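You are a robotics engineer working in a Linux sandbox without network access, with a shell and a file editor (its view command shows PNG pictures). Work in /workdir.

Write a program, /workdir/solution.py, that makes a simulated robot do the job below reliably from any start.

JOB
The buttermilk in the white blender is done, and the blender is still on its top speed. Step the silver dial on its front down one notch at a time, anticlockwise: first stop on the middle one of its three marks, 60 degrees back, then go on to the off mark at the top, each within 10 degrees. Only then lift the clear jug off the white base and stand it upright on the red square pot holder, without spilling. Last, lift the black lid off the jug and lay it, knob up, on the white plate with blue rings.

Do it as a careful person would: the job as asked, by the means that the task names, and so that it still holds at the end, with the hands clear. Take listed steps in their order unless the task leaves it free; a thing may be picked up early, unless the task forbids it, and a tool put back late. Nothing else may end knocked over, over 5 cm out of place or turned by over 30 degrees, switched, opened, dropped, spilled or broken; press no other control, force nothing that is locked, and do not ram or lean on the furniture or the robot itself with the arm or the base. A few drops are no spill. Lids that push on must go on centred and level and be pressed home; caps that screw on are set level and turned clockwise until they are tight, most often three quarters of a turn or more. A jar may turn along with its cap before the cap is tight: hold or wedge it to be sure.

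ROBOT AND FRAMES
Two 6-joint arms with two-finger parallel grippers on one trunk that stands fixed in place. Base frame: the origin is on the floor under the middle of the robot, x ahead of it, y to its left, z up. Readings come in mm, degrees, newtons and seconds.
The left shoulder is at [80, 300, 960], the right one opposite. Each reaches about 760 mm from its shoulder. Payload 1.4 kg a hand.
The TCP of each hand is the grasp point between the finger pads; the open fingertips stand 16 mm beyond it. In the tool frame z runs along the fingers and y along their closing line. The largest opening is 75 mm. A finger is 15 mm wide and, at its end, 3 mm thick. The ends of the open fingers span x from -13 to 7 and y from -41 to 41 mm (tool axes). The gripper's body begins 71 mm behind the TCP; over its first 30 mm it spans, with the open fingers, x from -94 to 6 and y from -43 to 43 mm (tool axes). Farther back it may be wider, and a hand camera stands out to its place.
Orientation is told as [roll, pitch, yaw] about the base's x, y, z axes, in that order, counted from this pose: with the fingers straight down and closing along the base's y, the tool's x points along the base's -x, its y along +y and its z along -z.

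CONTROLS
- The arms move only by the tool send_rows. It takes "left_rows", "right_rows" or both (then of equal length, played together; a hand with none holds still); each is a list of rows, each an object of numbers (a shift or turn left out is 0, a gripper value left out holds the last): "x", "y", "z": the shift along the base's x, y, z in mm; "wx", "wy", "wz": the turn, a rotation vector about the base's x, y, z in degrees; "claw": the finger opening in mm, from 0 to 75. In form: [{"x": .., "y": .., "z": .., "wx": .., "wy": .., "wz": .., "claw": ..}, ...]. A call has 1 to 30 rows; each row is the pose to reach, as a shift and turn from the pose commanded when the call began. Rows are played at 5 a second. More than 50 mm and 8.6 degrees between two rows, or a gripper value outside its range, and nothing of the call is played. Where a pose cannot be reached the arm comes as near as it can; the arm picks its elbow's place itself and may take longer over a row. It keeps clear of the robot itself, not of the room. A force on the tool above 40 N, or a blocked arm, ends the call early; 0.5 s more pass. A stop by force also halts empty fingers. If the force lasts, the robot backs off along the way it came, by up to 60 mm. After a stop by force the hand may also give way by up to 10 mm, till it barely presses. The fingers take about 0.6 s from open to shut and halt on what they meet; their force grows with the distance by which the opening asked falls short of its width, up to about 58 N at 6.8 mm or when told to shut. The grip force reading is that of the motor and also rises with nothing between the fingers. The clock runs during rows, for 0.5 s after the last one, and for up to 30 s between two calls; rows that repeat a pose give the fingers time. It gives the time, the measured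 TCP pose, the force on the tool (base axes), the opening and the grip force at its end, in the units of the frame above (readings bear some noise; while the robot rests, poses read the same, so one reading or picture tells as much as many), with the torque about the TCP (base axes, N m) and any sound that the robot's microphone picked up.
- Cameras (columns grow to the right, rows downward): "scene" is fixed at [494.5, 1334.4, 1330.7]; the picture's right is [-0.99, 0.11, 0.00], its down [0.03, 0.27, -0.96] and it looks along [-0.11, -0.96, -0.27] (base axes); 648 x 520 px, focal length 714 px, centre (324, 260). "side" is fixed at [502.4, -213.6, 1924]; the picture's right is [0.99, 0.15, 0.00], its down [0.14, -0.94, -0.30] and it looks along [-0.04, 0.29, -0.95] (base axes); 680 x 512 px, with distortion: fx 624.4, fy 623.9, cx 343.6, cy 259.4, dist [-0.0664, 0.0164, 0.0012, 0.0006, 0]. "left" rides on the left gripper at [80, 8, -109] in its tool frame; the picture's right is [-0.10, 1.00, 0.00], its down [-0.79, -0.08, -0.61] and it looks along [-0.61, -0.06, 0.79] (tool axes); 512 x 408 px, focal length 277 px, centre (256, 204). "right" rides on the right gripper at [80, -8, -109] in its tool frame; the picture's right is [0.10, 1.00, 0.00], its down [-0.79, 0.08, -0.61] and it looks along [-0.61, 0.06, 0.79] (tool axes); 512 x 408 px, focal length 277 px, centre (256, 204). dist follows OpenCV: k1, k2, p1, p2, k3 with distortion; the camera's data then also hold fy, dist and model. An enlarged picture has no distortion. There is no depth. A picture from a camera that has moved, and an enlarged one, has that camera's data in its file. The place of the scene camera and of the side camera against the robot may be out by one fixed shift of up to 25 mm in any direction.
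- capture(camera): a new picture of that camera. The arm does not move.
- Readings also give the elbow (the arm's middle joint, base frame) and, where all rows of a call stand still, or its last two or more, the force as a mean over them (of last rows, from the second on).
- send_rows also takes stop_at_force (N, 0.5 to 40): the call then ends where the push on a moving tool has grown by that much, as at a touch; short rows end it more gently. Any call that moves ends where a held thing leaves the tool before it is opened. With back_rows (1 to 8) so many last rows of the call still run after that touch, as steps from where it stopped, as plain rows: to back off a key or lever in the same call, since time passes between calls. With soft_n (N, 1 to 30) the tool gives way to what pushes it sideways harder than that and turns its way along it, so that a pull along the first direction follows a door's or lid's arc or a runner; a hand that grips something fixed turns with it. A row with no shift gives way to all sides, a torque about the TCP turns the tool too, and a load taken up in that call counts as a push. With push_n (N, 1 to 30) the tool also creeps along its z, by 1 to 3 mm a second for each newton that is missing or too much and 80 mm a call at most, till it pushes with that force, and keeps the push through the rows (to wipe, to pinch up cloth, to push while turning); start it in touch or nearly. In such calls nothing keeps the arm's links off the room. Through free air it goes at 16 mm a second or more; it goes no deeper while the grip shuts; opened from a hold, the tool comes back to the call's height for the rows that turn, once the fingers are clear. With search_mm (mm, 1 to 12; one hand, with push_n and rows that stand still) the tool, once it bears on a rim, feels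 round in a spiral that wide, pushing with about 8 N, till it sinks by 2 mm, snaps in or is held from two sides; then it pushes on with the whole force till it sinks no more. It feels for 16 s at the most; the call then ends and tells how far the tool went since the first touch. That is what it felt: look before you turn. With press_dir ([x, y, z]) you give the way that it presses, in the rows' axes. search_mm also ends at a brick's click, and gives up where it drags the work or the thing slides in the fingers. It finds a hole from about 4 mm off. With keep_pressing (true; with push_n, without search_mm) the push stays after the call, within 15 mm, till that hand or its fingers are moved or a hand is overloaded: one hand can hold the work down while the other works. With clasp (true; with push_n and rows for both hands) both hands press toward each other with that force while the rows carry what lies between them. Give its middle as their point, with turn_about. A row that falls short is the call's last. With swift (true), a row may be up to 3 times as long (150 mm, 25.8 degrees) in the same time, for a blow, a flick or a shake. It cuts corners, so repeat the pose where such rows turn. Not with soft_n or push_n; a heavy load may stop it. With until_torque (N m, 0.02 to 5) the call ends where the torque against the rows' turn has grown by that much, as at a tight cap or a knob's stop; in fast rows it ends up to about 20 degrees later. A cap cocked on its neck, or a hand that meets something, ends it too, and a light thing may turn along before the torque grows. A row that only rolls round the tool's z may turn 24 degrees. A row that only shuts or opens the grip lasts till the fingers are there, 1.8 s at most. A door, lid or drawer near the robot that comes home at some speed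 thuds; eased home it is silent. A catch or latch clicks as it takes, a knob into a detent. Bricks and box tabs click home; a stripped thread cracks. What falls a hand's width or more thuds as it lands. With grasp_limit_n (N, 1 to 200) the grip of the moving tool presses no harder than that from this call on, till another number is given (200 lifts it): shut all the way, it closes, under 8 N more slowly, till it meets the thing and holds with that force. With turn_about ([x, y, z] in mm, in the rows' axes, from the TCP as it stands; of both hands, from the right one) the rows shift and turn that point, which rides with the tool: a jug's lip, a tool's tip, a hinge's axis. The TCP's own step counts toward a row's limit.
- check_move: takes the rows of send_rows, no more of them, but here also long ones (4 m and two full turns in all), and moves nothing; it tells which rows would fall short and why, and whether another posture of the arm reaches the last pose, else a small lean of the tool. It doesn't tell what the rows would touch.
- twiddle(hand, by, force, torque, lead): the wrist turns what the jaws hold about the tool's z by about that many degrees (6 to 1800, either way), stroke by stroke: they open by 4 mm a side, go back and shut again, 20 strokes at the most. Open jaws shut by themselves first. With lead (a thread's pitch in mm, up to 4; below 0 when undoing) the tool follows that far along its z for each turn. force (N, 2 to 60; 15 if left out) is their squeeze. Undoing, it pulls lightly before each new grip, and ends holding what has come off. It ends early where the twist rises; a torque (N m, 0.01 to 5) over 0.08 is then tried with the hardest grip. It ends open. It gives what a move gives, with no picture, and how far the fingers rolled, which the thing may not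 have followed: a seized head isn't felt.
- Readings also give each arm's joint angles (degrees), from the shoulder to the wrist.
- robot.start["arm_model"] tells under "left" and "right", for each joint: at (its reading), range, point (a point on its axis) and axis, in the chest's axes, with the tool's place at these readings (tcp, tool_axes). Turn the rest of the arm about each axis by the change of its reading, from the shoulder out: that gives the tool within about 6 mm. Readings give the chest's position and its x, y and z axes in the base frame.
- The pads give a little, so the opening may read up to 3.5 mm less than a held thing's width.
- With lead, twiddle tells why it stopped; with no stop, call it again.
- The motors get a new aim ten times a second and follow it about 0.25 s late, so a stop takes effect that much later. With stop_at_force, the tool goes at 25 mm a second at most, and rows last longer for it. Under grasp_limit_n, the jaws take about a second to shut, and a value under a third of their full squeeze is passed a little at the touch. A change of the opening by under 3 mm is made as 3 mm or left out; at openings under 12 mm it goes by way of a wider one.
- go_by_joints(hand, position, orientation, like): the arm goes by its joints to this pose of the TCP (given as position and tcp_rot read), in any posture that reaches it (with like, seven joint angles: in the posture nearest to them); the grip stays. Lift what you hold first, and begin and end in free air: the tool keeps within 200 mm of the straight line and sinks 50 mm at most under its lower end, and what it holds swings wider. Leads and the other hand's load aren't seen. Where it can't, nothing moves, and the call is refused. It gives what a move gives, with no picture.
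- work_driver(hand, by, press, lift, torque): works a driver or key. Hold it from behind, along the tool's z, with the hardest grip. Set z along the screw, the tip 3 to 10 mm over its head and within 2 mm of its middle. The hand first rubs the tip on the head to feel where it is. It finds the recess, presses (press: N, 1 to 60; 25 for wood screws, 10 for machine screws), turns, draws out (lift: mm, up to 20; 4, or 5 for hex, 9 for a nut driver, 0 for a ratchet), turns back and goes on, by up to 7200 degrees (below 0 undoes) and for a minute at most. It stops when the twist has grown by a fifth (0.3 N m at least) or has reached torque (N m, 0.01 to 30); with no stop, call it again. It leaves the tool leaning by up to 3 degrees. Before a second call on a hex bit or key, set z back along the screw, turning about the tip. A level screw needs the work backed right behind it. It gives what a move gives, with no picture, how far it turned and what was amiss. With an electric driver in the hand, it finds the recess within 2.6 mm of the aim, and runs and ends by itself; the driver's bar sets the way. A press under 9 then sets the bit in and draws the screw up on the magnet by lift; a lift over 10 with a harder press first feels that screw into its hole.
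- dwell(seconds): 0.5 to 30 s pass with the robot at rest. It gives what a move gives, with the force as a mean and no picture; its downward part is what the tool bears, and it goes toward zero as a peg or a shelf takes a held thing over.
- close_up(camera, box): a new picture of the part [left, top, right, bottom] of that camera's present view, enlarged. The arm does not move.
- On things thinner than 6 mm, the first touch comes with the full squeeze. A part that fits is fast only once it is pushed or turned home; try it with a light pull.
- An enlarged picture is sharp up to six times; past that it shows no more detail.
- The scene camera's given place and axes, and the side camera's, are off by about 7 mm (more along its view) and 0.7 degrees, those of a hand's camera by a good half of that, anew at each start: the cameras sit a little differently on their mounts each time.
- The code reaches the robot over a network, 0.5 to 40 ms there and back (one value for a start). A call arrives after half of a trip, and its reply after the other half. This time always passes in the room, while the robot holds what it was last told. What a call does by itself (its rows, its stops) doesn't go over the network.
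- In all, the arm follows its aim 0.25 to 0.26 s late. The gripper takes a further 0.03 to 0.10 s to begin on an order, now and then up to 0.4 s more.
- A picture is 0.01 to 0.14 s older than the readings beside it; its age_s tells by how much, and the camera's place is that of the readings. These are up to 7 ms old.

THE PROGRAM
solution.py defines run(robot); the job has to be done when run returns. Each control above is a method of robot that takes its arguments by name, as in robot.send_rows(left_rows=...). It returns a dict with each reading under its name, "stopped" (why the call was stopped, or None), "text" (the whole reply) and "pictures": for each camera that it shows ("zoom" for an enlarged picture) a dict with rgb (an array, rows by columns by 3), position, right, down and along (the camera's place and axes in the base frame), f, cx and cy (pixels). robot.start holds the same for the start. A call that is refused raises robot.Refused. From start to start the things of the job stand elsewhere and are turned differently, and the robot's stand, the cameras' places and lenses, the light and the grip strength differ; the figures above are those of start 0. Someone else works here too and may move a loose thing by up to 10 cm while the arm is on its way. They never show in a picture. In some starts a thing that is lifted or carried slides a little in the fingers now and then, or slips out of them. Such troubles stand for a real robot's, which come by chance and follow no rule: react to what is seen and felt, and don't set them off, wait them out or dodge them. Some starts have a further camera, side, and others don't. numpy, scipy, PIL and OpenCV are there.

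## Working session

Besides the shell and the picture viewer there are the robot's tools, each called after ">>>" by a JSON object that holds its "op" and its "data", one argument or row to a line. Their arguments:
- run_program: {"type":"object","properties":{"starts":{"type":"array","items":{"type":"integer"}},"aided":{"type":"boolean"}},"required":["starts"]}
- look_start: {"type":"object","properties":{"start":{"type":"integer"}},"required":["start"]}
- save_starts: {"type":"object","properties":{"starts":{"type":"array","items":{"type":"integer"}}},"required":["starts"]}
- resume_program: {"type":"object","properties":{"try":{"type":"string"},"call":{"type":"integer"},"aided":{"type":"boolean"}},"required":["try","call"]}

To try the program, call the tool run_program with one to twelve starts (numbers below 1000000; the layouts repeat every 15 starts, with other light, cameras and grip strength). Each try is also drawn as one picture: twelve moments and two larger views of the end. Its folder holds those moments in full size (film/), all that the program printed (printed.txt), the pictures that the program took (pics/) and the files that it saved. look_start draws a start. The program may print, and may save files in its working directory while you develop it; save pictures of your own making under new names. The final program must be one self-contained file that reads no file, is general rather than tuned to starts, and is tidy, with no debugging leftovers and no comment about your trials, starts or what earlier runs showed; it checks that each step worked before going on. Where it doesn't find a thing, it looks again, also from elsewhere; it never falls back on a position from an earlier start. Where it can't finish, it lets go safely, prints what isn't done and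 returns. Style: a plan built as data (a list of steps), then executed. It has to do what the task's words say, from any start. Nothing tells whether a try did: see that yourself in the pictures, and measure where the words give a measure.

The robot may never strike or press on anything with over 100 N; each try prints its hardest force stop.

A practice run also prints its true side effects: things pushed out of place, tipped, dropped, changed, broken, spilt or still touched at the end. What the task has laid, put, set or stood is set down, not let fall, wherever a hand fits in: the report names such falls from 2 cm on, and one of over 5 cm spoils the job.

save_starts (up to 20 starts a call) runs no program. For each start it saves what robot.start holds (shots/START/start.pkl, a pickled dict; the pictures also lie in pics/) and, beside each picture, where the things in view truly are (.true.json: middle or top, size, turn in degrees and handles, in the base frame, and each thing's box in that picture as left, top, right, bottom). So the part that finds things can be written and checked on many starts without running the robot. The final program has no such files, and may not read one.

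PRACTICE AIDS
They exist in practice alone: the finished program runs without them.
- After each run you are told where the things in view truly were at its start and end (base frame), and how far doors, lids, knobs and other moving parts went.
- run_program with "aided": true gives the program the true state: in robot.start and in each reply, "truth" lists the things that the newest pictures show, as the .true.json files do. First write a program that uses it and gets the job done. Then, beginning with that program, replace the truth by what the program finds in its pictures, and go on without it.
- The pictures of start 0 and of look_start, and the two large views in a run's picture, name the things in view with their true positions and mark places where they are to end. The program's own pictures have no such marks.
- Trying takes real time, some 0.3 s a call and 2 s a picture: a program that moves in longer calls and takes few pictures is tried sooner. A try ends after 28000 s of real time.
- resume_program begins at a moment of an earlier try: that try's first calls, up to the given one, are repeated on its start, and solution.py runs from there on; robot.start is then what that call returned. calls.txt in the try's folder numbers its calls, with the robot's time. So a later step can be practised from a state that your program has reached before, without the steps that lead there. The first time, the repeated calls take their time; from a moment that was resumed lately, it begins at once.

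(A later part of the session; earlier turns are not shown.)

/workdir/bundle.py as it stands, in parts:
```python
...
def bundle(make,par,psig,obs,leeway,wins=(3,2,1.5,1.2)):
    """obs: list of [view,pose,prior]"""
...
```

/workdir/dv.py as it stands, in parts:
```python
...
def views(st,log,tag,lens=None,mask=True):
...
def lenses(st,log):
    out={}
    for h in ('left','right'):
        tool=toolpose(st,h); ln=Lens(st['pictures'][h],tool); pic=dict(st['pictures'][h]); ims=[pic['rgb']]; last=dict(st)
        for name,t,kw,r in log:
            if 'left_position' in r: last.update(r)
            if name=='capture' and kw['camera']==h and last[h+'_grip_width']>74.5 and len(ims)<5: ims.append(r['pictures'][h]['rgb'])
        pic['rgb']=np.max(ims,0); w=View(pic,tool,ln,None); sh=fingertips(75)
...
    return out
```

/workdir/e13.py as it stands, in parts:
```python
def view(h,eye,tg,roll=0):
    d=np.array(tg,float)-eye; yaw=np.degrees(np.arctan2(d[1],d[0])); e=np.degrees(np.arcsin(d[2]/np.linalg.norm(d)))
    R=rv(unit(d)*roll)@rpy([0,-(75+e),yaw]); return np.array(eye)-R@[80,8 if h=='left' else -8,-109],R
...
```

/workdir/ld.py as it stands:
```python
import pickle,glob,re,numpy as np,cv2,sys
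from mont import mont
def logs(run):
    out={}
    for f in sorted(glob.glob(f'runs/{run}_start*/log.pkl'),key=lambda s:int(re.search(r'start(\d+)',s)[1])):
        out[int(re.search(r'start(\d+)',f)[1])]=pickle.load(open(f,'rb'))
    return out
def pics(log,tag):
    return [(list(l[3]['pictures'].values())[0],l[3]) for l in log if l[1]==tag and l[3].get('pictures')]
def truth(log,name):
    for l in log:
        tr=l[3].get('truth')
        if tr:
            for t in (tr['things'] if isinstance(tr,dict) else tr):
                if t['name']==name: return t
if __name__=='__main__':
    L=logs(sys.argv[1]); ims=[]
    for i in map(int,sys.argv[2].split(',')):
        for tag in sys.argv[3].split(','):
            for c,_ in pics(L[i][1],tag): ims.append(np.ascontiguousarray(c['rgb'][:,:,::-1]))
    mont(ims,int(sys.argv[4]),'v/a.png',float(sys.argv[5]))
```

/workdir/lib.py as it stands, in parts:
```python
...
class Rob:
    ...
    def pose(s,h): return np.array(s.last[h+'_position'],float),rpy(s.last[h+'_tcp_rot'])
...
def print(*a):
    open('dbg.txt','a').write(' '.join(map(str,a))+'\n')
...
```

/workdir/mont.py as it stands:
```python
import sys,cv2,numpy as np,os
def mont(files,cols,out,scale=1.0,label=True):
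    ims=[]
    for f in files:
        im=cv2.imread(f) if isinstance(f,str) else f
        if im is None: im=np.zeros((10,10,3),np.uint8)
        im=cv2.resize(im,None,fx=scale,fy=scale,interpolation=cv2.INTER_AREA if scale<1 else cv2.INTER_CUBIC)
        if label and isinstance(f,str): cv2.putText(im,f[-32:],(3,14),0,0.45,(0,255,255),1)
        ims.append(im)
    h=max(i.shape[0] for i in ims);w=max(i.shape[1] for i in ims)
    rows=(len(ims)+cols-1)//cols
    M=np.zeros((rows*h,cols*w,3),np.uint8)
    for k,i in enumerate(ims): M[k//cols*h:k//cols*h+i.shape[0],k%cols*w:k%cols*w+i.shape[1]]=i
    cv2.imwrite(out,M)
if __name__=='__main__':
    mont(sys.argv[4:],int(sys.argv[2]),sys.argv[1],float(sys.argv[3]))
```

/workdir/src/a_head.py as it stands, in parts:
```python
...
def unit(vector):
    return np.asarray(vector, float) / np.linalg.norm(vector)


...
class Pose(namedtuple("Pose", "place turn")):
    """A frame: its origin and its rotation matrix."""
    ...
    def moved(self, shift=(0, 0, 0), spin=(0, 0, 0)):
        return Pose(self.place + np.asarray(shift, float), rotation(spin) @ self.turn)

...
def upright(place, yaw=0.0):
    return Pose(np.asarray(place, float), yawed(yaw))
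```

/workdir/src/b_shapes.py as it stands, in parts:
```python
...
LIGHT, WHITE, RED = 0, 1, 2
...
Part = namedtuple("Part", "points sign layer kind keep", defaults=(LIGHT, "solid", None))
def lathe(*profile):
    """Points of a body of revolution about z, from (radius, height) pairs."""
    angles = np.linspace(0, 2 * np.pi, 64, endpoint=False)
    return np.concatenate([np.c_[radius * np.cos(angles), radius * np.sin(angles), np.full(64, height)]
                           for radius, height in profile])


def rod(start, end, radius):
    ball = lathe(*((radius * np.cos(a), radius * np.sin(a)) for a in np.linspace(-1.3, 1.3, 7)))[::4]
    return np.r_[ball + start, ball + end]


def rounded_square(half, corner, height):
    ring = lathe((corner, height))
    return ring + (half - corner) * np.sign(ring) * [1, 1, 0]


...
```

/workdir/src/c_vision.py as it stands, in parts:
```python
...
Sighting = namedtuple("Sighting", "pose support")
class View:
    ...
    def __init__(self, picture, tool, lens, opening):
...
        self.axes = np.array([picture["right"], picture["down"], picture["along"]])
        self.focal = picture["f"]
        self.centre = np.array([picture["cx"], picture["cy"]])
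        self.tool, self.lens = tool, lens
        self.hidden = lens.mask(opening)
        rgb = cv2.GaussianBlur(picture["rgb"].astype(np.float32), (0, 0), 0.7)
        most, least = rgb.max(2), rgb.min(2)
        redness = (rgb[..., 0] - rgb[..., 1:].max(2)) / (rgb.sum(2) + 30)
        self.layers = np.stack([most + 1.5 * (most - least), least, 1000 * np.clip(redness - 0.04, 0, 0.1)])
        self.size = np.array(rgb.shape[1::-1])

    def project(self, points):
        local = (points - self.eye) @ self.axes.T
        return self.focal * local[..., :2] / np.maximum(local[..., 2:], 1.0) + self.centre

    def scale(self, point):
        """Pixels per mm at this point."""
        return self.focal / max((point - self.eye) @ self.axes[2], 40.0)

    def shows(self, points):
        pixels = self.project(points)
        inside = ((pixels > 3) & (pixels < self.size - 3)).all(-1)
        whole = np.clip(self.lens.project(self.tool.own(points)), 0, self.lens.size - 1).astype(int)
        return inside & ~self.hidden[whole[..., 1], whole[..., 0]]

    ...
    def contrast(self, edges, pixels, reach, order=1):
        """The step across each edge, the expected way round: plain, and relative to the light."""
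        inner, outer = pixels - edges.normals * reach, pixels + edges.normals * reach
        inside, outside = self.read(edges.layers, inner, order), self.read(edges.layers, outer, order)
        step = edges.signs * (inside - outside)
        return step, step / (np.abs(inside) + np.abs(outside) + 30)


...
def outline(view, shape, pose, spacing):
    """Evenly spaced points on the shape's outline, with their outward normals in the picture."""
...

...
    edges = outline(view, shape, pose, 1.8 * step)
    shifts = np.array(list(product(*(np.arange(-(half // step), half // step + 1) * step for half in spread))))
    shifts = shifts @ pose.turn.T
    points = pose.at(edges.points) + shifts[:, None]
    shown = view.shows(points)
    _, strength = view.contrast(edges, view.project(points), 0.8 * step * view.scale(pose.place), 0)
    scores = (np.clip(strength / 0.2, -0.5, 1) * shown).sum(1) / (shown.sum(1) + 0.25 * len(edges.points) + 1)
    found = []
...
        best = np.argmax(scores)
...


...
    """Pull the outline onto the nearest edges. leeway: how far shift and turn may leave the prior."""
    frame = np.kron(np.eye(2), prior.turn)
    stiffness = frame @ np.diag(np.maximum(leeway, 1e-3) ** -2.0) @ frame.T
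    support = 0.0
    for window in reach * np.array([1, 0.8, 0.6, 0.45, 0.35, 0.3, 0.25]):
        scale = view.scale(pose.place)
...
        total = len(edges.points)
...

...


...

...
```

View /workdir/v/a.png

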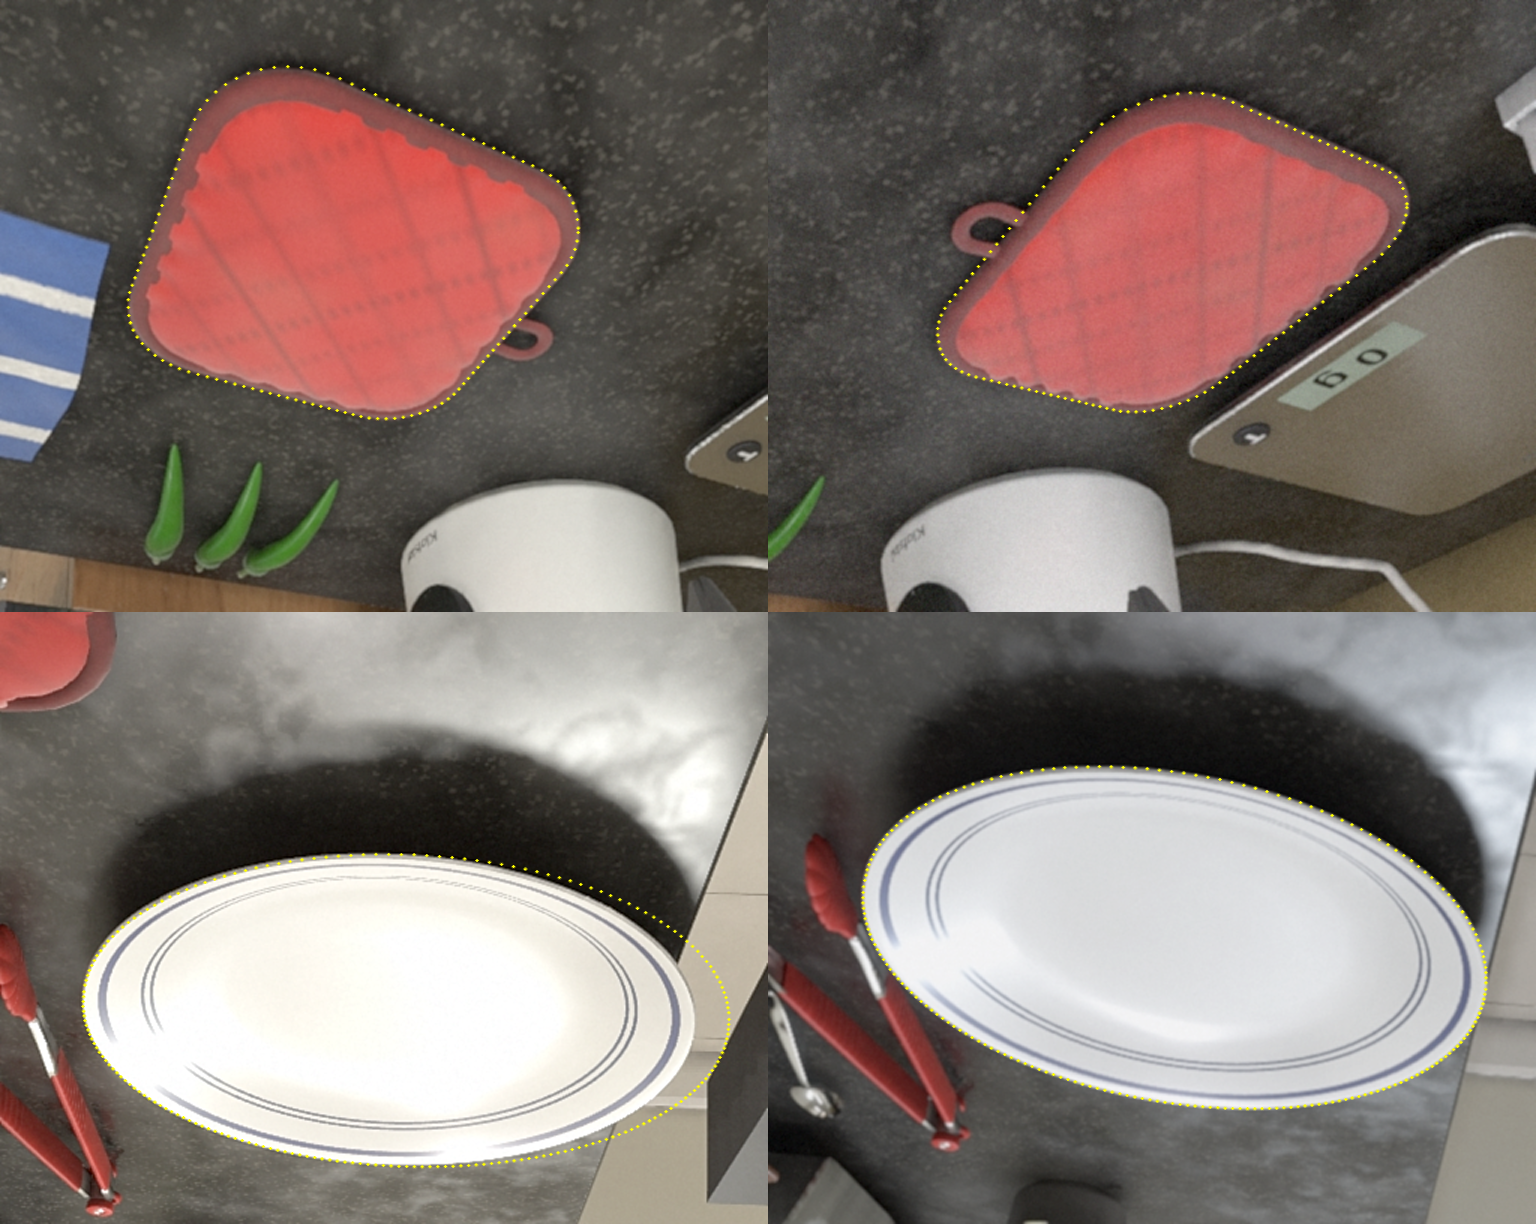

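```bash
cd /workdir
cat >> src/b_shapes.py <<'E'
# Each thing's own frame stands on the middle of its foot. The blender's dial faces -x, and the
# jug's handle points to -y.
DIAL_AXIS = unit([1, 0, -0.06])
DIAL = Pose(np.array([-81.5, 0, 84.4]), np.array([np.cross([0, 1, 0], -DIAL_AXIS), [0, 1, 0], -DIAL_AXIS]).T)
BLADE_HEIGHT = 24
BASE_RADIUS, BASE_HEIGHT = 85, 150
DISC = [Part(DIAL.at(lathe((35.8, 0), (35.8, -5))), -1, kind="mark")]
BLENDER = DISC + [Part(lathe((85, 12), (84.4, 40), (81.8, 90), (77.4, 115), (61, 149)), 1, WHITE,
                       keep=lambda points: points[:, 2] < 143)]

HANDLE_LINE = [(0, -74, 77.5), (0, -99, 88.8), (0, -108, 102.5), (0, -108, 168), (0, -99, 178.3), (0, -78, 182)]
HANDLE_GRIP = np.array([0, -108, 130.0])
COLLAR = [Part(np.array([[51, 0, 0], [51, 0, 33.0]]), -1, kind="band")]
HANDLED_JUG = COLLAR + [Part(rod(start, end, 8.7), -1, keep=lambda points: points[:, 1] < -77)
                        for start, end in zip(HANDLE_LINE, HANDLE_LINE[1:])]
JUG_MASS_CENTRE = np.array([0, -8, 88.0])
LID_SEAT = 193

KNOB_FOOT = 28
LID = [Part(lathe((72, 13), (72, 22), (69, 25), (25, KNOB_FOOT)), -1),
       Part(lathe((25, KNOB_FOOT), (25, 36), (22, 39)), -1)]
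BARE_LID = LID + [Part(lathe((62, 0), (63, 12)), -1)]

POT_HOLDER = [Part(np.r_[rounded_square(73, 34.5, 4), rounded_square(73, 34.5, 7)], 1, RED)]
POT_HOLDER_TOP = 12
PLATE = [Part(lathe((130, 22.4), (130, 24)), 1, WHITE)]
PLATE_WELL = 6


E
python3 - <<'E'
s=open('src/c_vision.py').read()
s=s.replace("""        self.eye = tool.at(lens.place + lens.error) + picture["position"] - tool.at(lens.place)
""","""        self.eye = picture["position"] + tool.turn @ lens.error
""")
a=s.index('def search('); b=s.index('def refine(')
s=s[:a]+'''def search(view, shape, pose, spread, step, count):
    """The best few places, within a box of this half size, for the outline to lie on edges."""
    edges = outline(view, shape, pose, 1.8 * step)
    shifts = np.array(list(product(*(np.arange(-(half // step), half // step + 1) * step for half in spread))))
    shifts = shifts @ pose.turn.T
    points = pose.at(edges.points) + shifts[:, None]
    shown = view.shows(points)
    _, strength = view.contrast(edges, view.project(points), 0.8 * step * view.scale(pose.place), 0)
    scores = (np.clip(strength / 0.2, -0.5, 1) * shown).sum(1) / (shown.sum(1) + 0.25 * len(edges.points) + 1)
    found = []
    for _ in range(count):
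        best = np.argmax(scores)
        found.append(Sighting(pose.moved(shifts[best]), scores[best]))
        scores = np.where(np.linalg.norm(shifts - shifts[best], axis=1) > 2.9 * step, scores, -1)
    return found


'''+s[b:]
s=s.replace("def refine(view, shape, pose, prior, leeway, reach=6.0):","def refine(view, shape, pose, prior, leeway, reach):")
s+='''def locate(view, shape, guesses, spread, sway, step=5.0):
    """The best fit near any of the guesses: within spread (mm) and about sway (degrees) of it."""
    tries = [(sighting, guess) for guess in guesses for sighting in search(view, shape, guess, spread, step, 3)]
    tries.sort(key=lambda entry: -entry[0].support)
    fits = [refine(view, shape, sighting.pose, guess, np.r_[spread, sway], 1.3 * step)
            for sighting, guess in tries[:5]]
    return max(fits, key=lambda fit: fit.support, default=Sighting(None, 0.0))


def dial_angle(view, blender):
    """How far clockwise from the off mark the dial's blade points, and how plainly it shows."""
    def read(angles, along, across, height):
        turn = np.radians(angles)[:, None, None]
        up = along * np.cos(turn) - across * np.sin(turn)
        right = along * np.sin(turn) + across * np.cos(turn)
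        points = np.stack([-up, -right, np.full(up.shape, height)], -1)
        return view.read(WHITE, view.project(blender.at(DIAL.at(points))))

    tilts = np.arange(-12, 12.1, 0.5)
    along, across = np.meshgrid(np.arange(24, 32.1, 0.5), np.arange(-3, 3.1, 0.5))
    ink = sum((read(tilts + mark, along, across, 0) * np.exp(-(across / 2.5) ** 2)).mean((1, 2))
              for mark in (0, 60, 120))
    angles = np.arange(-30, 150, 0.5)
    along, across = np.meshgrid(np.arange(-15, 15.1, 0.5), np.arange(-7, 7.1, 0.25))
    profiles = np.log(read(angles, along, across, BLADE_HEIGHT) + 20).mean(2)
    lines = (np.diff(profiles) ** 2).sum(1)
    best = np.argmax(lines)
    rivals = lines[np.abs((angles - angles[best] + 90) % 180 - 90) > 15]
    return angles[best] - tilts[np.argmax(ink)], lines[best] / rivals.max()


'''
open('src/c_vision.py','w').write(s)
s=open('dv.py').read()
s=s.replace("b=refine(w,sh,search(w,sh,tool,(10,10,10),2).pose,tool,[4,4,4,0,0,0],2)","b=locate(w,sh,[tool],(10,10,10),(0,0,0),2)")
open('dv.py','w').write(s)
E
cat > m14.py <<'E'
from dv import *
import time
L=logs('014'); np.set_printoptions(suppress=True,linewidth=200)
print(DIAL.turn)
def cells(v,yaws): 
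    return [upright([x,y,800],a) for x in range(250,850,100) for y in range(-400,601,100) for a in yaws if v.shows(np.array([[x,y,830.]]))[0]]
for i,(st,log) in L.items():
    ln=lenses(st,log); out=f'{i} '
    for tag,shape,name,yaws,sway in (('survey',BLENDER,'blender lid',(0,),(3,3,10)),('padsurvey',POT_HOLDER,'pot holder',(0,30,60),(3,3,20)),('platesurvey',PLATE,'dinner plate',(0,),(3,3,0))):
        v=views(st,log,tag,ln)[0]; t=time.time(); s=locate(v,shape,cells(v,yaws),(56,56,48),sway,8); T=np.array(truth(log,name)['centre'])*[1,1,0]+[0,0,800]
        out+=f'{tag} {s.support:.2f} {np.round(s.pose.place-T)} {time.time()-t:.1f}s | '
        if tag=='survey': B=s.pose
    for tag in ('dialzoom','dialprezoom'):
        v=views(st,log,tag,ln)[0]; s=locate(v,DISC,[B],(24,24,24),(0,0,0),4); B=s.pose; out+=f'{s.support:.2f} {np.round(B.at(DIAL.place)-np.array(truth(log,"blender lid")["centre"])*[1,1,0]-[0,0,884.4],1)} {np.round(dial_angle(v,B),1)} '
    print(out)
E
python3 m14.py
```

```text
[[ 0.05989229  0.         -0.99820485]
 [-0.          1.         -0.        ]
 [ 0.99820485  0.          0.05989229]]
0 survey 1.00 [ 6. 20. 14.] 0.8s | padsurvey 0.97 [-15.   1.  12.] 3.3s | platesurvey 1.00 [-5. 24. 33.] 1.6s | 1.00 [-79.8   6.6   7.3] [61.  16.3] 1.00 [-82.9   3.   14.7] [60.5 25.4] 
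1 survey 1.00 [ 9. 17. 37.] 0.8s | padsurvey 0.96 [-16.  10.   9.] 3.1s | platesurvey 1.00 [16. 22. 42.] 1.3s | 1.00 [-78.8   7.3  20.4] [61.5 20.5] 1.00 [-85.7   3.6  22.8] [60.  25.4] 
2 survey 1.00 [ 1. 12. -6.] 0.7s | padsurvey 0.96 [-5.  9. -1.] 2.7s | platesurvey 1.00 [-12.  10.  12.] 1.2s | 1.00 [-76.9   1.3  -2.6] [61.  12.9] 1.00 [-77.5   0.8   0.8] [61.  14.9] 
3 survey 0.99 [  0.  -7. -18.] 0.8s | padsurvey 0.95 [-6.  7. -8.] 3.0s | platesurvey 0.99 [-9. -6. -9.] 1.2s | 1.00 [-78.8  -3.7 -12.8] [61.5 16.6] 1.00 [-75.7  -0.8 -13.8] [60.5 16.5] 
4 survey 1.00 [ 3.  8. 15.] 0.7s | padsurvey 0.96 [-7. 17.  4.] 2.7s | platesurvey 0.95 [ 6.  9. 17.] 1.1s | 1.00 [-79.   -0.7  12.2] [61.  16.6] 1.00 [-82.5  -0.8  12.6] [60.  19.3] 
5 survey 1.00 [  4. -13. -15.] 0.8s | padsurvey 0.98 [-14.   7.   6.] 2.8s | platesurvey 1.00 [ -6.  -6. -15.] 1.2s | 1.00 [-78.4  -4.5  -9.6] [61. 18.] 1.00 [-76.1  -1.1 -12. ] [61.  15.1] 
7 survey 1.00 [ 5.  9. 10.] 0.7s | padsurvey 0.98 [10. 18. 23.] 2.5s | platesurvey 1.00 [ 4. 10. 17.] 1.1s | 1.00 [-78.5   1.8   6.3] [61.  15.1] 1.00 [-81.8   1.    8. ] [60.5 16.6] 
8 survey 1.00 [ -1.  -9. -26.] 0.7s | padsurvey 0.98 [-8.  2.  9.] 2.8s | platesurvey 1.00 [-14. -12. -17.] 1.1s | 1.00 [-76.   -8.9 -15.2] [61.  17.8] 1.00 [-72.7  -4.2 -16.9] [60.5 15.2] 
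12 survey 1.00 [4. 8. 2.] 0.7s | padsurvey 0.95 [-4. -5.  5.] 2.9s | platesurvey 0.99 [-4. 12. 16.] 1.1s | 1.00 [-78.9   3.8   0.8] [61.  15.5] 1.00 [-80.1   2.2   3.4] [60.5 16.3] 
14 survey 1.00 [  1.  -7. -17.] 0.7s | padsurvey 0.95 [-29.   7.  -2.] 2.9s | platesurvey 1.00 [-13.  -2.  -9.] 1.1s | 1.00 [-77.2  -3.3  -7.2] [61.  20.4] 1.00 [-75.7  -1.4  -9.1] [61. 18.] 
```

```bash
cd /workdir && ls && cat src/a_head.py && cat src/b_shapes.py
```

```text
bundle.py
dv.py
e1.py
e10.py
e11.py
e12.py
e13.py
e2.py
e3.py
e4.py
e5.py
e6.py
e7.py
e8.py
e9.py
ld.py
lib.py
m1.py
m10.py
m11.py
m12.py
m13.py
m14.py
m2.py
m3.py
m4.py
m5.py
m6.py
m7.py
m8.py
m9.py
mk.sh
mont.py
ov.py
pics
runs
shots
solution.py
src
start0
summ.py
v
"""Switch the blender off, stand its jug on the pot holder and lay the lid on the plate.

Things are found by fitting their known outlines to the hand cameras' pictures. The arms are
soft and their readings are off by some degrees, so each grasp is aimed from close by, each
setting down is watched by the other hand's camera, and heights are found by touch.
Lengths are in mm and angles in degrees.
"""
from collections import namedtuple
from itertools import product

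import cv2
import numpy as np
from scipy.ndimage import map_coordinates
from scipy.spatial.transform import Rotation

UP = np.array([0.0, 0.0, 1.0])
FINGERS_DOWN = np.diag([-1.0, 1.0, -1.0])


class Trouble(Exception):
    """A step could not be finished."""


# ---------------------------------------------------------------- geometry

def unit(vector):
    return np.asarray(vector, float) / np.linalg.norm(vector)


def rotation(vector):
    return Rotation.from_rotvec(np.asarray(vector, float), degrees=True).as_matrix()


def rotation_vector(matrix):
    return Rotation.from_matrix(matrix).as_rotvec(degrees=True)


def yawed(angle):
    return rotation(UP * angle)


def heading(vector):
    return np.degrees(np.arctan2(vector[1], vector[0]))


def level(vector):
    return np.array([vector[0], vector[1], 0.0])


def tool_turn(roll, pitch, yaw):
    return Rotation.from_euler("xyz", [roll, pitch, yaw], degrees=True).as_matrix() @ FINGERS_DOWN


def tool_angles(turn):
    return Rotation.from_matrix(turn @ FINGERS_DOWN.T).as_euler("xyz", degrees=True)


class Pose(namedtuple("Pose", "place turn")):
    """A frame: its origin and its rotation matrix."""

    def at(self, points):
        return np.asarray(points, float) @ self.turn.T + self.place

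    def own(self, points):
        return (np.asarray(points, float) - self.place) @ self.turn

    def moved(self, shift=(0, 0, 0), spin=(0, 0, 0)):
        return Pose(self.place + np.asarray(shift, float), rotation(spin) @ self.turn)

    def swung(self, pivot, spin):
        swing = rotation(spin)
        return Pose(pivot + swing @ (self.place - pivot), swing @ self.turn)

    def gap_to(self, other):
        return other.place - self.place, rotation_vector(other.turn @ self.turn.T)

    def blend(self, other, share):
        shift, spin = self.gap_to(other)
        return self.moved(shift * share, spin * share)


def upright(place, yaw=0.0):
    return Pose(np.asarray(place, float), yawed(yaw))


# ---------------------------------------------------------------- shapes

LIGHT, WHITE, RED = 0, 1, 2

# A convex piece of a thing. sign: +1 where it is lighter (or redder) than what lies round it.
# kind: a "solid" hides other parts' edges, a "mark" lies on a surface and is never hidden, a
# "band" is the near side of an upright cylinder. keep picks the outline points that count.
Part = namedtuple("Part", "points sign layer kind keep", defaults=(LIGHT, "solid", None))


def lathe(*profile):
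    """Points of a body of revolution about z, from (radius, height) pairs."""
    angles = np.linspace(0, 2 * np.pi, 64, endpoint=False)
    return np.concatenate([np.c_[radius * np.cos(angles), radius * np.sin(angles), np.full(64, height)]
                           for radius, height in profile])


def rod(start, end, radius):
    ball = lathe(*((radius * np.cos(a), radius * np.sin(a)) for a in np.linspace(-1.3, 1.3, 7)))[::4]
    return np.r_[ball + start, ball + end]


def rounded_square(half, corner, height):
    ring = lathe((corner, height))
    return ring + (half - corner) * np.sign(ring) * [1, 1, 0]


def finger(side, opening, root):
    """A finger in the tool frame, from its tip back to root: (z, far edge's x, thickness)."""
    z, x, thickness = root
    corners = [(6.5, 0, 16), (-6.7, 0, 16), (6.5, 2.6, 16), (-6.7, 2.6, 16),
               (6.5, 0, z), (x, 0, z), (6.5, thickness, z)]
    return (np.array(corners) + [0, opening / 2, 0]) * [1, side, 1]


def fingertips(opening):
    def near_tip(points):
        return (points[:, 2] > -10) | ((points[:, 2] > -30) & (np.abs(points[:, 1]) < opening / 2 + 0.5))
    return [Part(finger(side, opening, (-34, -40.8, 11.7)), -1, keep=near_tip) for side in (1, -1)]


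GRIPPER_BODY = np.array(list(product((-60, 6), (-60, 60), (-66, -100))), float)


class Lens:
    """A hand camera in its tool frame; error is how far it truly sits from its given place."""

    def __init__(self, picture, tool):
        self.place = tool.own(picture["position"])
        self.axes = np.array([picture["right"], picture["down"], picture["along"]]) @ tool.turn
        self.focal = picture["f"]
        self.centre = np.array([picture["cx"], picture["cy"]])
        self.size = np.array(picture["rgb"].shape[1::-1])
        self.error = np.zeros(3)

    def project(self, points):
        local = (points - self.place - self.error) @ self.axes.T
        return self.focal * local[..., :2] / np.maximum(local[..., 2:], 1.0) + self.centre

    def mask(self, opening):
        mask = np.zeros(self.size[::-1], np.uint8)
        if opening is not None:
            for piece in [finger(side, opening, (-66, -63, 23)) for side in (1, -1)] + [GRIPPER_BODY]:
                cv2.fillConvexPoly(mask, cv2.convexHull(self.project(piece).astype(np.int32)), 1)
        return cv2.dilate(mask, np.ones((13, 13), np.uint8)) > 0


# Each thing's own frame stands on the middle of its foot. The blender's dial faces -x, and the
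# jug's handle points to -y.
DIAL_AXIS = unit([1, 0, -0.06])
DIAL = Pose(np.array([-81.5, 0, 84.4]), np.array([np.cross([0, 1, 0], -DIAL_AXIS), [0, 1, 0], -DIAL_AXIS]).T)
BLADE_HEIGHT = 24
BASE_RADIUS, BASE_HEIGHT = 85, 150
DISC = [Part(DIAL.at(lathe((35.8, 0), (35.8, -5))), -1, kind="mark")]
BLENDER = DISC + [Part(lathe((85, 12), (84.4, 40), (81.8, 90), (77.4, 115), (61, 149)), 1, WHITE,
                       keep=lambda points: points[:, 2] < 143)]

HANDLE_LINE = [(0, -74, 77.5), (0, -99, 88.8), (0, -108, 102.5), (0, -108, 168), (0, -99, 178.3), (0, -78, 182)]
HANDLE_GRIP = np.array([0, -108, 130.0])
COLLAR = [Part(np.array([[51, 0, 0], [51, 0, 33.0]]), -1, kind="band")]
HANDLED_JUG = COLLAR + [Part(rod(start, end, 8.7), -1, keep=lambda points: points[:, 1] < -77)
                        for start, end in zip(HANDLE_LINE, HANDLE_LINE[1:])]
JUG_MASS_CENTRE = np.array([0, -8, 88.0])
LID_SEAT = 193

KNOB_FOOT = 28
LID = [Part(lathe((72, 13), (72, 22), (69, 25), (25, KNOB_FOOT)), -1),
       Part(lathe((25, KNOB_FOOT), (25, 36), (22, 39)), -1)]
BARE_LID = LID + [Part(lathe((62, 0), (63, 12)), -1)]

POT_HOLDER = [Part(np.r_[rounded_square(73, 34.5, 4), rounded_square(73, 34.5, 7)], 1, RED)]
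POT_HOLDER_TOP = 12
PLATE = [Part(lathe((130, 22.4), (130, 24)), 1, WHITE)]
PLATE_WELL = 6
```

```bash
cd /workdir && cat src/c_vision.py && cat dv.py && cat ld.py && cat m14.py
```

```text
# ---------------------------------------------------------------- vision

Sighting = namedtuple("Sighting", "pose support")


class View:
    """A hand camera's picture, with the part that the hand's own gripper hides."""

    def __init__(self, picture, tool, lens, opening):
        self.eye = picture["position"] + tool.turn @ lens.error
        self.axes = np.array([picture["right"], picture["down"], picture["along"]])
        self.focal = picture["f"]
        self.centre = np.array([picture["cx"], picture["cy"]])
        self.tool, self.lens = tool, lens
        self.hidden = lens.mask(opening)
        rgb = cv2.GaussianBlur(picture["rgb"].astype(np.float32), (0, 0), 0.7)
        most, least = rgb.max(2), rgb.min(2)
        redness = (rgb[..., 0] - rgb[..., 1:].max(2)) / (rgb.sum(2) + 30)
        self.layers = np.stack([most + 1.5 * (most - least), least, 1000 * np.clip(redness - 0.04, 0, 0.1)])
        self.size = np.array(rgb.shape[1::-1])

    def project(self, points):
        local = (points - self.eye) @ self.axes.T
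        return self.focal * local[..., :2] / np.maximum(local[..., 2:], 1.0) + self.centre

    def scale(self, point):
        """Pixels per mm at this point."""
        return self.focal / max((point - self.eye) @ self.axes[2], 40.0)

    def shows(self, points):
        pixels = self.project(points)
        inside = ((pixels > 3) & (pixels < self.size - 3)).all(-1)
        whole = np.clip(self.lens.project(self.tool.own(points)), 0, self.lens.size - 1).astype(int)
        return inside & ~self.hidden[whole[..., 1], whole[..., 0]]

    def read(self, layer, pixels, order=1):
        layer = np.broadcast_to(layer, pixels.shape[:-1])
        return map_coordinates(self.layers, [layer, pixels[..., 1] - 0.5, pixels[..., 0] - 0.5],
                               order=order, mode="nearest")

    def contrast(self, edges, pixels, reach, order=1):
        """The step across each edge, the expected way round: plain, and relative to the light."""
        inner, outer = pixels - edges.normals * reach, pixels + edges.normals * reach
        inside, outside = self.read(edges.layers, inner, order), self.read(edges.layers, outer, order)
        step = edges.signs * (inside - outside)
        return step, step / (np.abs(inside) + np.abs(outside) + 30)


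Edges = namedtuple("Edges", "points normals layers signs")


def border(view, part, pose):
    """The corners of a part's outline, in order, in the thing's own frame."""
    if part.kind == "band":
        (radius, _, bottom), (_, _, top) = part.points
        eye = pose.own(view.eye)
        angles = np.radians(heading(eye)) + np.linspace(-1, 1, 21) * np.arccos(
            min(1.0, radius / np.hypot(*eye[:2])))
        arc = radius * np.c_[np.cos(angles), np.sin(angles), np.zeros(21)]
        return np.r_[arc + UP * bottom, arc[::-1] + UP * top]
    pixels = view.project(pose.at(part.points)).astype(np.float32)
    return part.points[cv2.convexHull(pixels, returnPoints=False)[:, 0]]


def outline(view, shape, pose, spacing):
    """Evenly spaced points on the shape's outline, with their outward normals in the picture."""
    borders = [border(view, part, pose) for part in shape]
    polygons = [view.project(pose.at(corners)).astype(np.float32) for corners in borders]
    columns = []
    for part, corners, polygon in zip(shape, borders, polygons):
        sides = np.roll(corners, -1, 0) - corners
        lengths = np.linalg.norm(sides, axis=1) + 1e-6
        ends = np.cumsum(lengths)
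        along = np.arange(spacing / 2, ends[-1], spacing)
        index = np.searchsorted(ends, along)
        points = corners[index] + sides[index] * (1 - (ends[index] - along) / lengths[index])[:, None]
        normals = (np.roll(polygon, -1, 0) - polygon)[index][:, ::-1] * [1, -1]
        normals /= np.linalg.norm(normals, axis=1, keepdims=True) + 1e-9
        normals *= np.sign(cv2.contourArea(polygon, oriented=True))
        keep = np.ones(len(points), bool) if part.keep is None else part.keep(points)
        beside = view.project(pose.at(points)) + normals
        for other, cover in zip(shape, polygons):
            if other is not part and other.kind == "solid" and part.kind != "mark":
                keep &= np.array([cv2.pointPolygonTest(cover, tuple(p), False) < 0 for p in beside], bool)
        columns.append((points[keep], normals[keep], np.full(keep.sum(), part.layer),
                        np.full(keep.sum(), part.sign)))
    return Edges(*map(np.concatenate, zip(*columns)))


def search(view, shape, pose, spread, step, count):
    """The best few places, within a box of this half size, for the outline to lie on edges."""
    edges = outline(view, shape, pose, 1.8 * step)
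    shifts = np.array(list(product(*(np.arange(-(half // step), half // step + 1) * step for half in spread))))
    shifts = shifts @ pose.turn.T
    points = pose.at(edges.points) + shifts[:, None]
    shown = view.shows(points)
    _, strength = view.contrast(edges, view.project(points), 0.8 * step * view.scale(pose.place), 0)
    scores = (np.clip(strength / 0.2, -0.5, 1) * shown).sum(1) / (shown.sum(1) + 0.25 * len(edges.points) + 1)
    found = []
    for _ in range(count):
        best = np.argmax(scores)
        found.append(Sighting(pose.moved(shifts[best]), scores[best]))
        scores = np.where(np.linalg.norm(shifts - shifts[best], axis=1) > 2.9 * step, scores, -1)
    return found


def refine(view, shape, pose, prior, leeway, reach):
    """Pull the outline onto the nearest edges. leeway: how far shift and turn may leave the prior."""
    frame = np.kron(np.eye(2), prior.turn)
    stiffness = frame @ np.diag(np.maximum(leeway, 1e-3) ** -2.0) @ frame.T
    support = 0.0
    for window in reach * np.array([1, 0.8, 0.6, 0.45, 0.35, 0.3, 0.25]):
        scale = view.scale(pose.place)
        edges = outline(view, shape, pose, reach / 2)
        total = len(edges.points)
        edges = Edges(*(column[view.shows(pose.at(edges.points))] for column in edges))
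        if len(edges.points) < 20:
            return Sighting(pose, 0.0)
        pixels = view.project(pose.at(edges.points))
        width = max(2.5, window * scale)
        offsets = np.linspace(-width, width, 41)
        probes = pixels + offsets[:, None, None] * edges.normals
        step, strength = np.mean([view.contrast(edges, probes, max(1.0, gap * scale))
                                  for gap in (0.4, 1.0, 2.0)], 0)
        best = np.argmax(step * np.exp(-0.4 * (offsets[:, None] / width) ** 2), 0)
        misses, strength = offsets[best], strength[best, np.arange(len(best))]
        weights = np.clip(strength / 0.15, 0, 1) ** 2 / (1 + (2.5 * misses / width) ** 2) ** 2
        weights *= 12 / len(misses) / max(0.5, 0.3 * scale) ** 2
        slopes = np.stack([((view.project(pose.moved(nudge[:3], nudge[3:]).at(edges.points)) - pixels)
                            * edges.normals).sum(1) for nudge in np.eye(6)], 1)
        change = np.linalg.solve(slopes.T * weights @ slopes + stiffness,
                                 slopes.T * weights @ misses + stiffness @ np.r_[pose.gap_to(prior)])
        pose = pose.moved(change[:3], change[3:])
        found = (strength > 0.06) & (np.abs(misses) < max(1.5, 1.2 * scale))
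        support = found.sum() / max(len(found), 0.45 * total)
    return Sighting(pose, support)


def locate(view, shape, guesses, spread, sway, step=5.0):
    """The best fit near any of the guesses: within spread (mm) and about sway (degrees) of it."""
    tries = [(sighting, guess) for guess in guesses for sighting in search(view, shape, guess, spread, step, 3)]
    tries.sort(key=lambda entry: -entry[0].support)
    fits = [refine(view, shape, sighting.pose, guess, np.r_[spread, sway], 1.3 * step)
            for sighting, guess in tries[:5]]
    return max(fits, key=lambda fit: fit.support, default=Sighting(None, 0.0))


def dial_angle(view, blender):
    """How far clockwise from the off mark the dial's blade points, and how plainly it shows."""
    def read(angles, along, across, height):
        turn = np.radians(angles)[:, None, None]
        up = along * np.cos(turn) - across * np.sin(turn)
        right = along * np.sin(turn) + across * np.cos(turn)
        points = np.stack([-up, -right, np.full(up.shape, height)], -1)
        return view.read(WHITE, view.project(blender.at(DIAL.at(points))))

    tilts = np.arange(-12, 12.1, 0.5)
    along, across = np.meshgrid(np.arange(24, 32.1, 0.5), np.arange(-3, 3.1, 0.5))
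    ink = sum((read(tilts + mark, along, across, 0) * np.exp(-(across / 2.5) ** 2)).mean((1, 2))
              for mark in (0, 60, 120))
    angles = np.arange(-30, 150, 0.5)
    along, across = np.meshgrid(np.arange(-15, 15.1, 0.5), np.arange(-7, 7.1, 0.25))
    profiles = np.log(read(angles, along, across, BLADE_HEIGHT) + 20).mean(2)
    lines = (np.diff(profiles) ** 2).sum(1)
    best = np.argmax(lines)
    rivals = lines[np.abs((angles - angles[best] + 90) % 180 - 90) > 15]
    return angles[best] - tilts[np.argmax(ink)], lines[best] / rivals.max()


import glob
for _f in sorted(glob.glob('src/[a-c]*.py')): exec(open(_f).read())
from ld import *
def toolpose(r,h): return Pose(np.array(r[h+'_position'],float),tool_turn(*r[h+'_tcp_rot']))
def views(st,log,tag,lens=None,mask=True):
    out=[]; last=dict(st)
    for name,t,kw,r in log:
        if 'left_position' in r or 'right_position' in r: last.update(r)
        if t==tag and r.get('pictures'):
            h=kw['camera']; pic=list(r['pictures'].values())[0]
            ln=lens[h] if lens else Lens(st['pictures'][h],toolpose(st,h))
            v=View(pic,toolpose(last,h),ln,last[h+'_grip_width'] if mask else None); v.rgb=pic['rgb']; v.reply=r; v.hand=h; v.pic=pic; out.append(v)
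    return out
def draw(v,items,s=1.5,gamma=.75,mask=False):
    im=cv2.resize((255*(v.rgb[:,:,::-1]/255.)**gamma).astype(np.uint8),None,fx=s,fy=s,interpolation=cv2.INTER_CUBIC)
    for shape,pose in items:
        e=outline(v,shape,pose,4); P=pose.at(e.points); sh=v.shows(P)
        for p,k in zip(v.project(P),sh): cv2.circle(im,tuple(np.int32(np.clip(p,-999,3000)*s*16-8)),16,(0,255,255) if k else (255,0,255),-1,cv2.LINE_AA,4)
    if mask:
        cs,_=cv2.findContours(v.hidden.astype(np.uint8),cv2.RETR_LIST,cv2.CHAIN_APPROX_SIMPLE); cv2.polylines(im,[np.int32(c*s) for c in cs],True,(0,255,0),1)
    return im
def lenses(st,log):
    out={}
    for h in ('left','right'):
        tool=toolpose(st,h); ln=Lens(st['pictures'][h],tool); pic=dict(st['pictures'][h]); ims=[pic['rgb']]; last=dict(st)
        for name,t,kw,r in log:
            if 'left_position' in r: last.update(r)
            if name=='capture' and kw['camera']==h and last[h+'_grip_width']>74.5 and len(ims)<5: ims.append(r['pictures'][h]['rgb'])
        pic['rgb']=np.max(ims,0); w=View(pic,tool,ln,None); sh=fingertips(75)
        b=locate(w,sh,[tool],(10,10,10),(0,0,0),2); ln.error=-tool.own(b.pose.place); out[h]=ln
    return out
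import pickle,glob,re,numpy as np,cv2,sys
from mont import mont
def logs(run):
    out={}
    for f in sorted(glob.glob(f'runs/{run}_start*/log.pkl'),key=lambda s:int(re.search(r'start(\d+)',s)[1])):
        out[int(re.search(r'start(\d+)',f)[1])]=pickle.load(open(f,'rb'))
    return out
def pics(log,tag):
    return [(list(l[3]['pictures'].values())[0],l[3]) for l in log if l[1]==tag and l[3].get('pictures')]
def truth(log,name):
    for l in log:
        tr=l[3].get('truth')
        if tr:
            for t in (tr['things'] if isinstance(tr,dict) else tr):
                if t['name']==name: return t
if __name__=='__main__':
    L=logs(sys.argv[1]); ims=[]
    for i in map(int,sys.argv[2].split(',')):
        for tag in sys.argv[3].split(','):
            for c,_ in pics(L[i][1],tag): ims.append(np.ascontiguousarray(c['rgb'][:,:,::-1]))
    mont(ims,int(sys.argv[4]),'v/a.png',float(sys.argv[5]))
from dv import *
import time
L=logs('014'); np.set_printoptions(suppress=True,linewidth=200)
print(DIAL.turn)
def cells(v,yaws): 
    return [upright([x,y,800],a) for x in range(250,850,100) for y in range(-400,601,100) for a in yaws if v.shows(np.array([[x,y,830.]]))[0]]
for i,(st,log) in L.items():
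    ln=lenses(st,log); out=f'{i} '
    for tag,shape,name,yaws,sway in (('survey',BLENDER,'blender lid',(0,),(3,3,10)),('padsurvey',POT_HOLDER,'pot holder',(0,30,60),(3,3,20)),('platesurvey',PLATE,'dinner plate',(0,),(3,3,0))):
        v=views(st,log,tag,ln)[0]; t=time.time(); s=locate(v,shape,cells(v,yaws),(56,56,48),sway,8); T=np.array(truth(log,name)['centre'])*[1,1,0]+[0,0,800]
        out+=f'{tag} {s.support:.2f} {np.round(s.pose.place-T)} {time.time()-t:.1f}s | '
        if tag=='survey': B=s.pose
    for tag in ('dialzoom','dialprezoom'):
        v=views(st,log,tag,ln)[0]; s=locate(v,DISC,[B],(24,24,24),(0,0,0),4); B=s.pose; out+=f'{s.support:.2f} {np.round(B.at(DIAL.place)-np.array(truth(log,"blender lid")["centre"])*[1,1,0]-[0,0,884.4],1)} {np.round(dial_angle(v,B),1)} '
    print(out)
```

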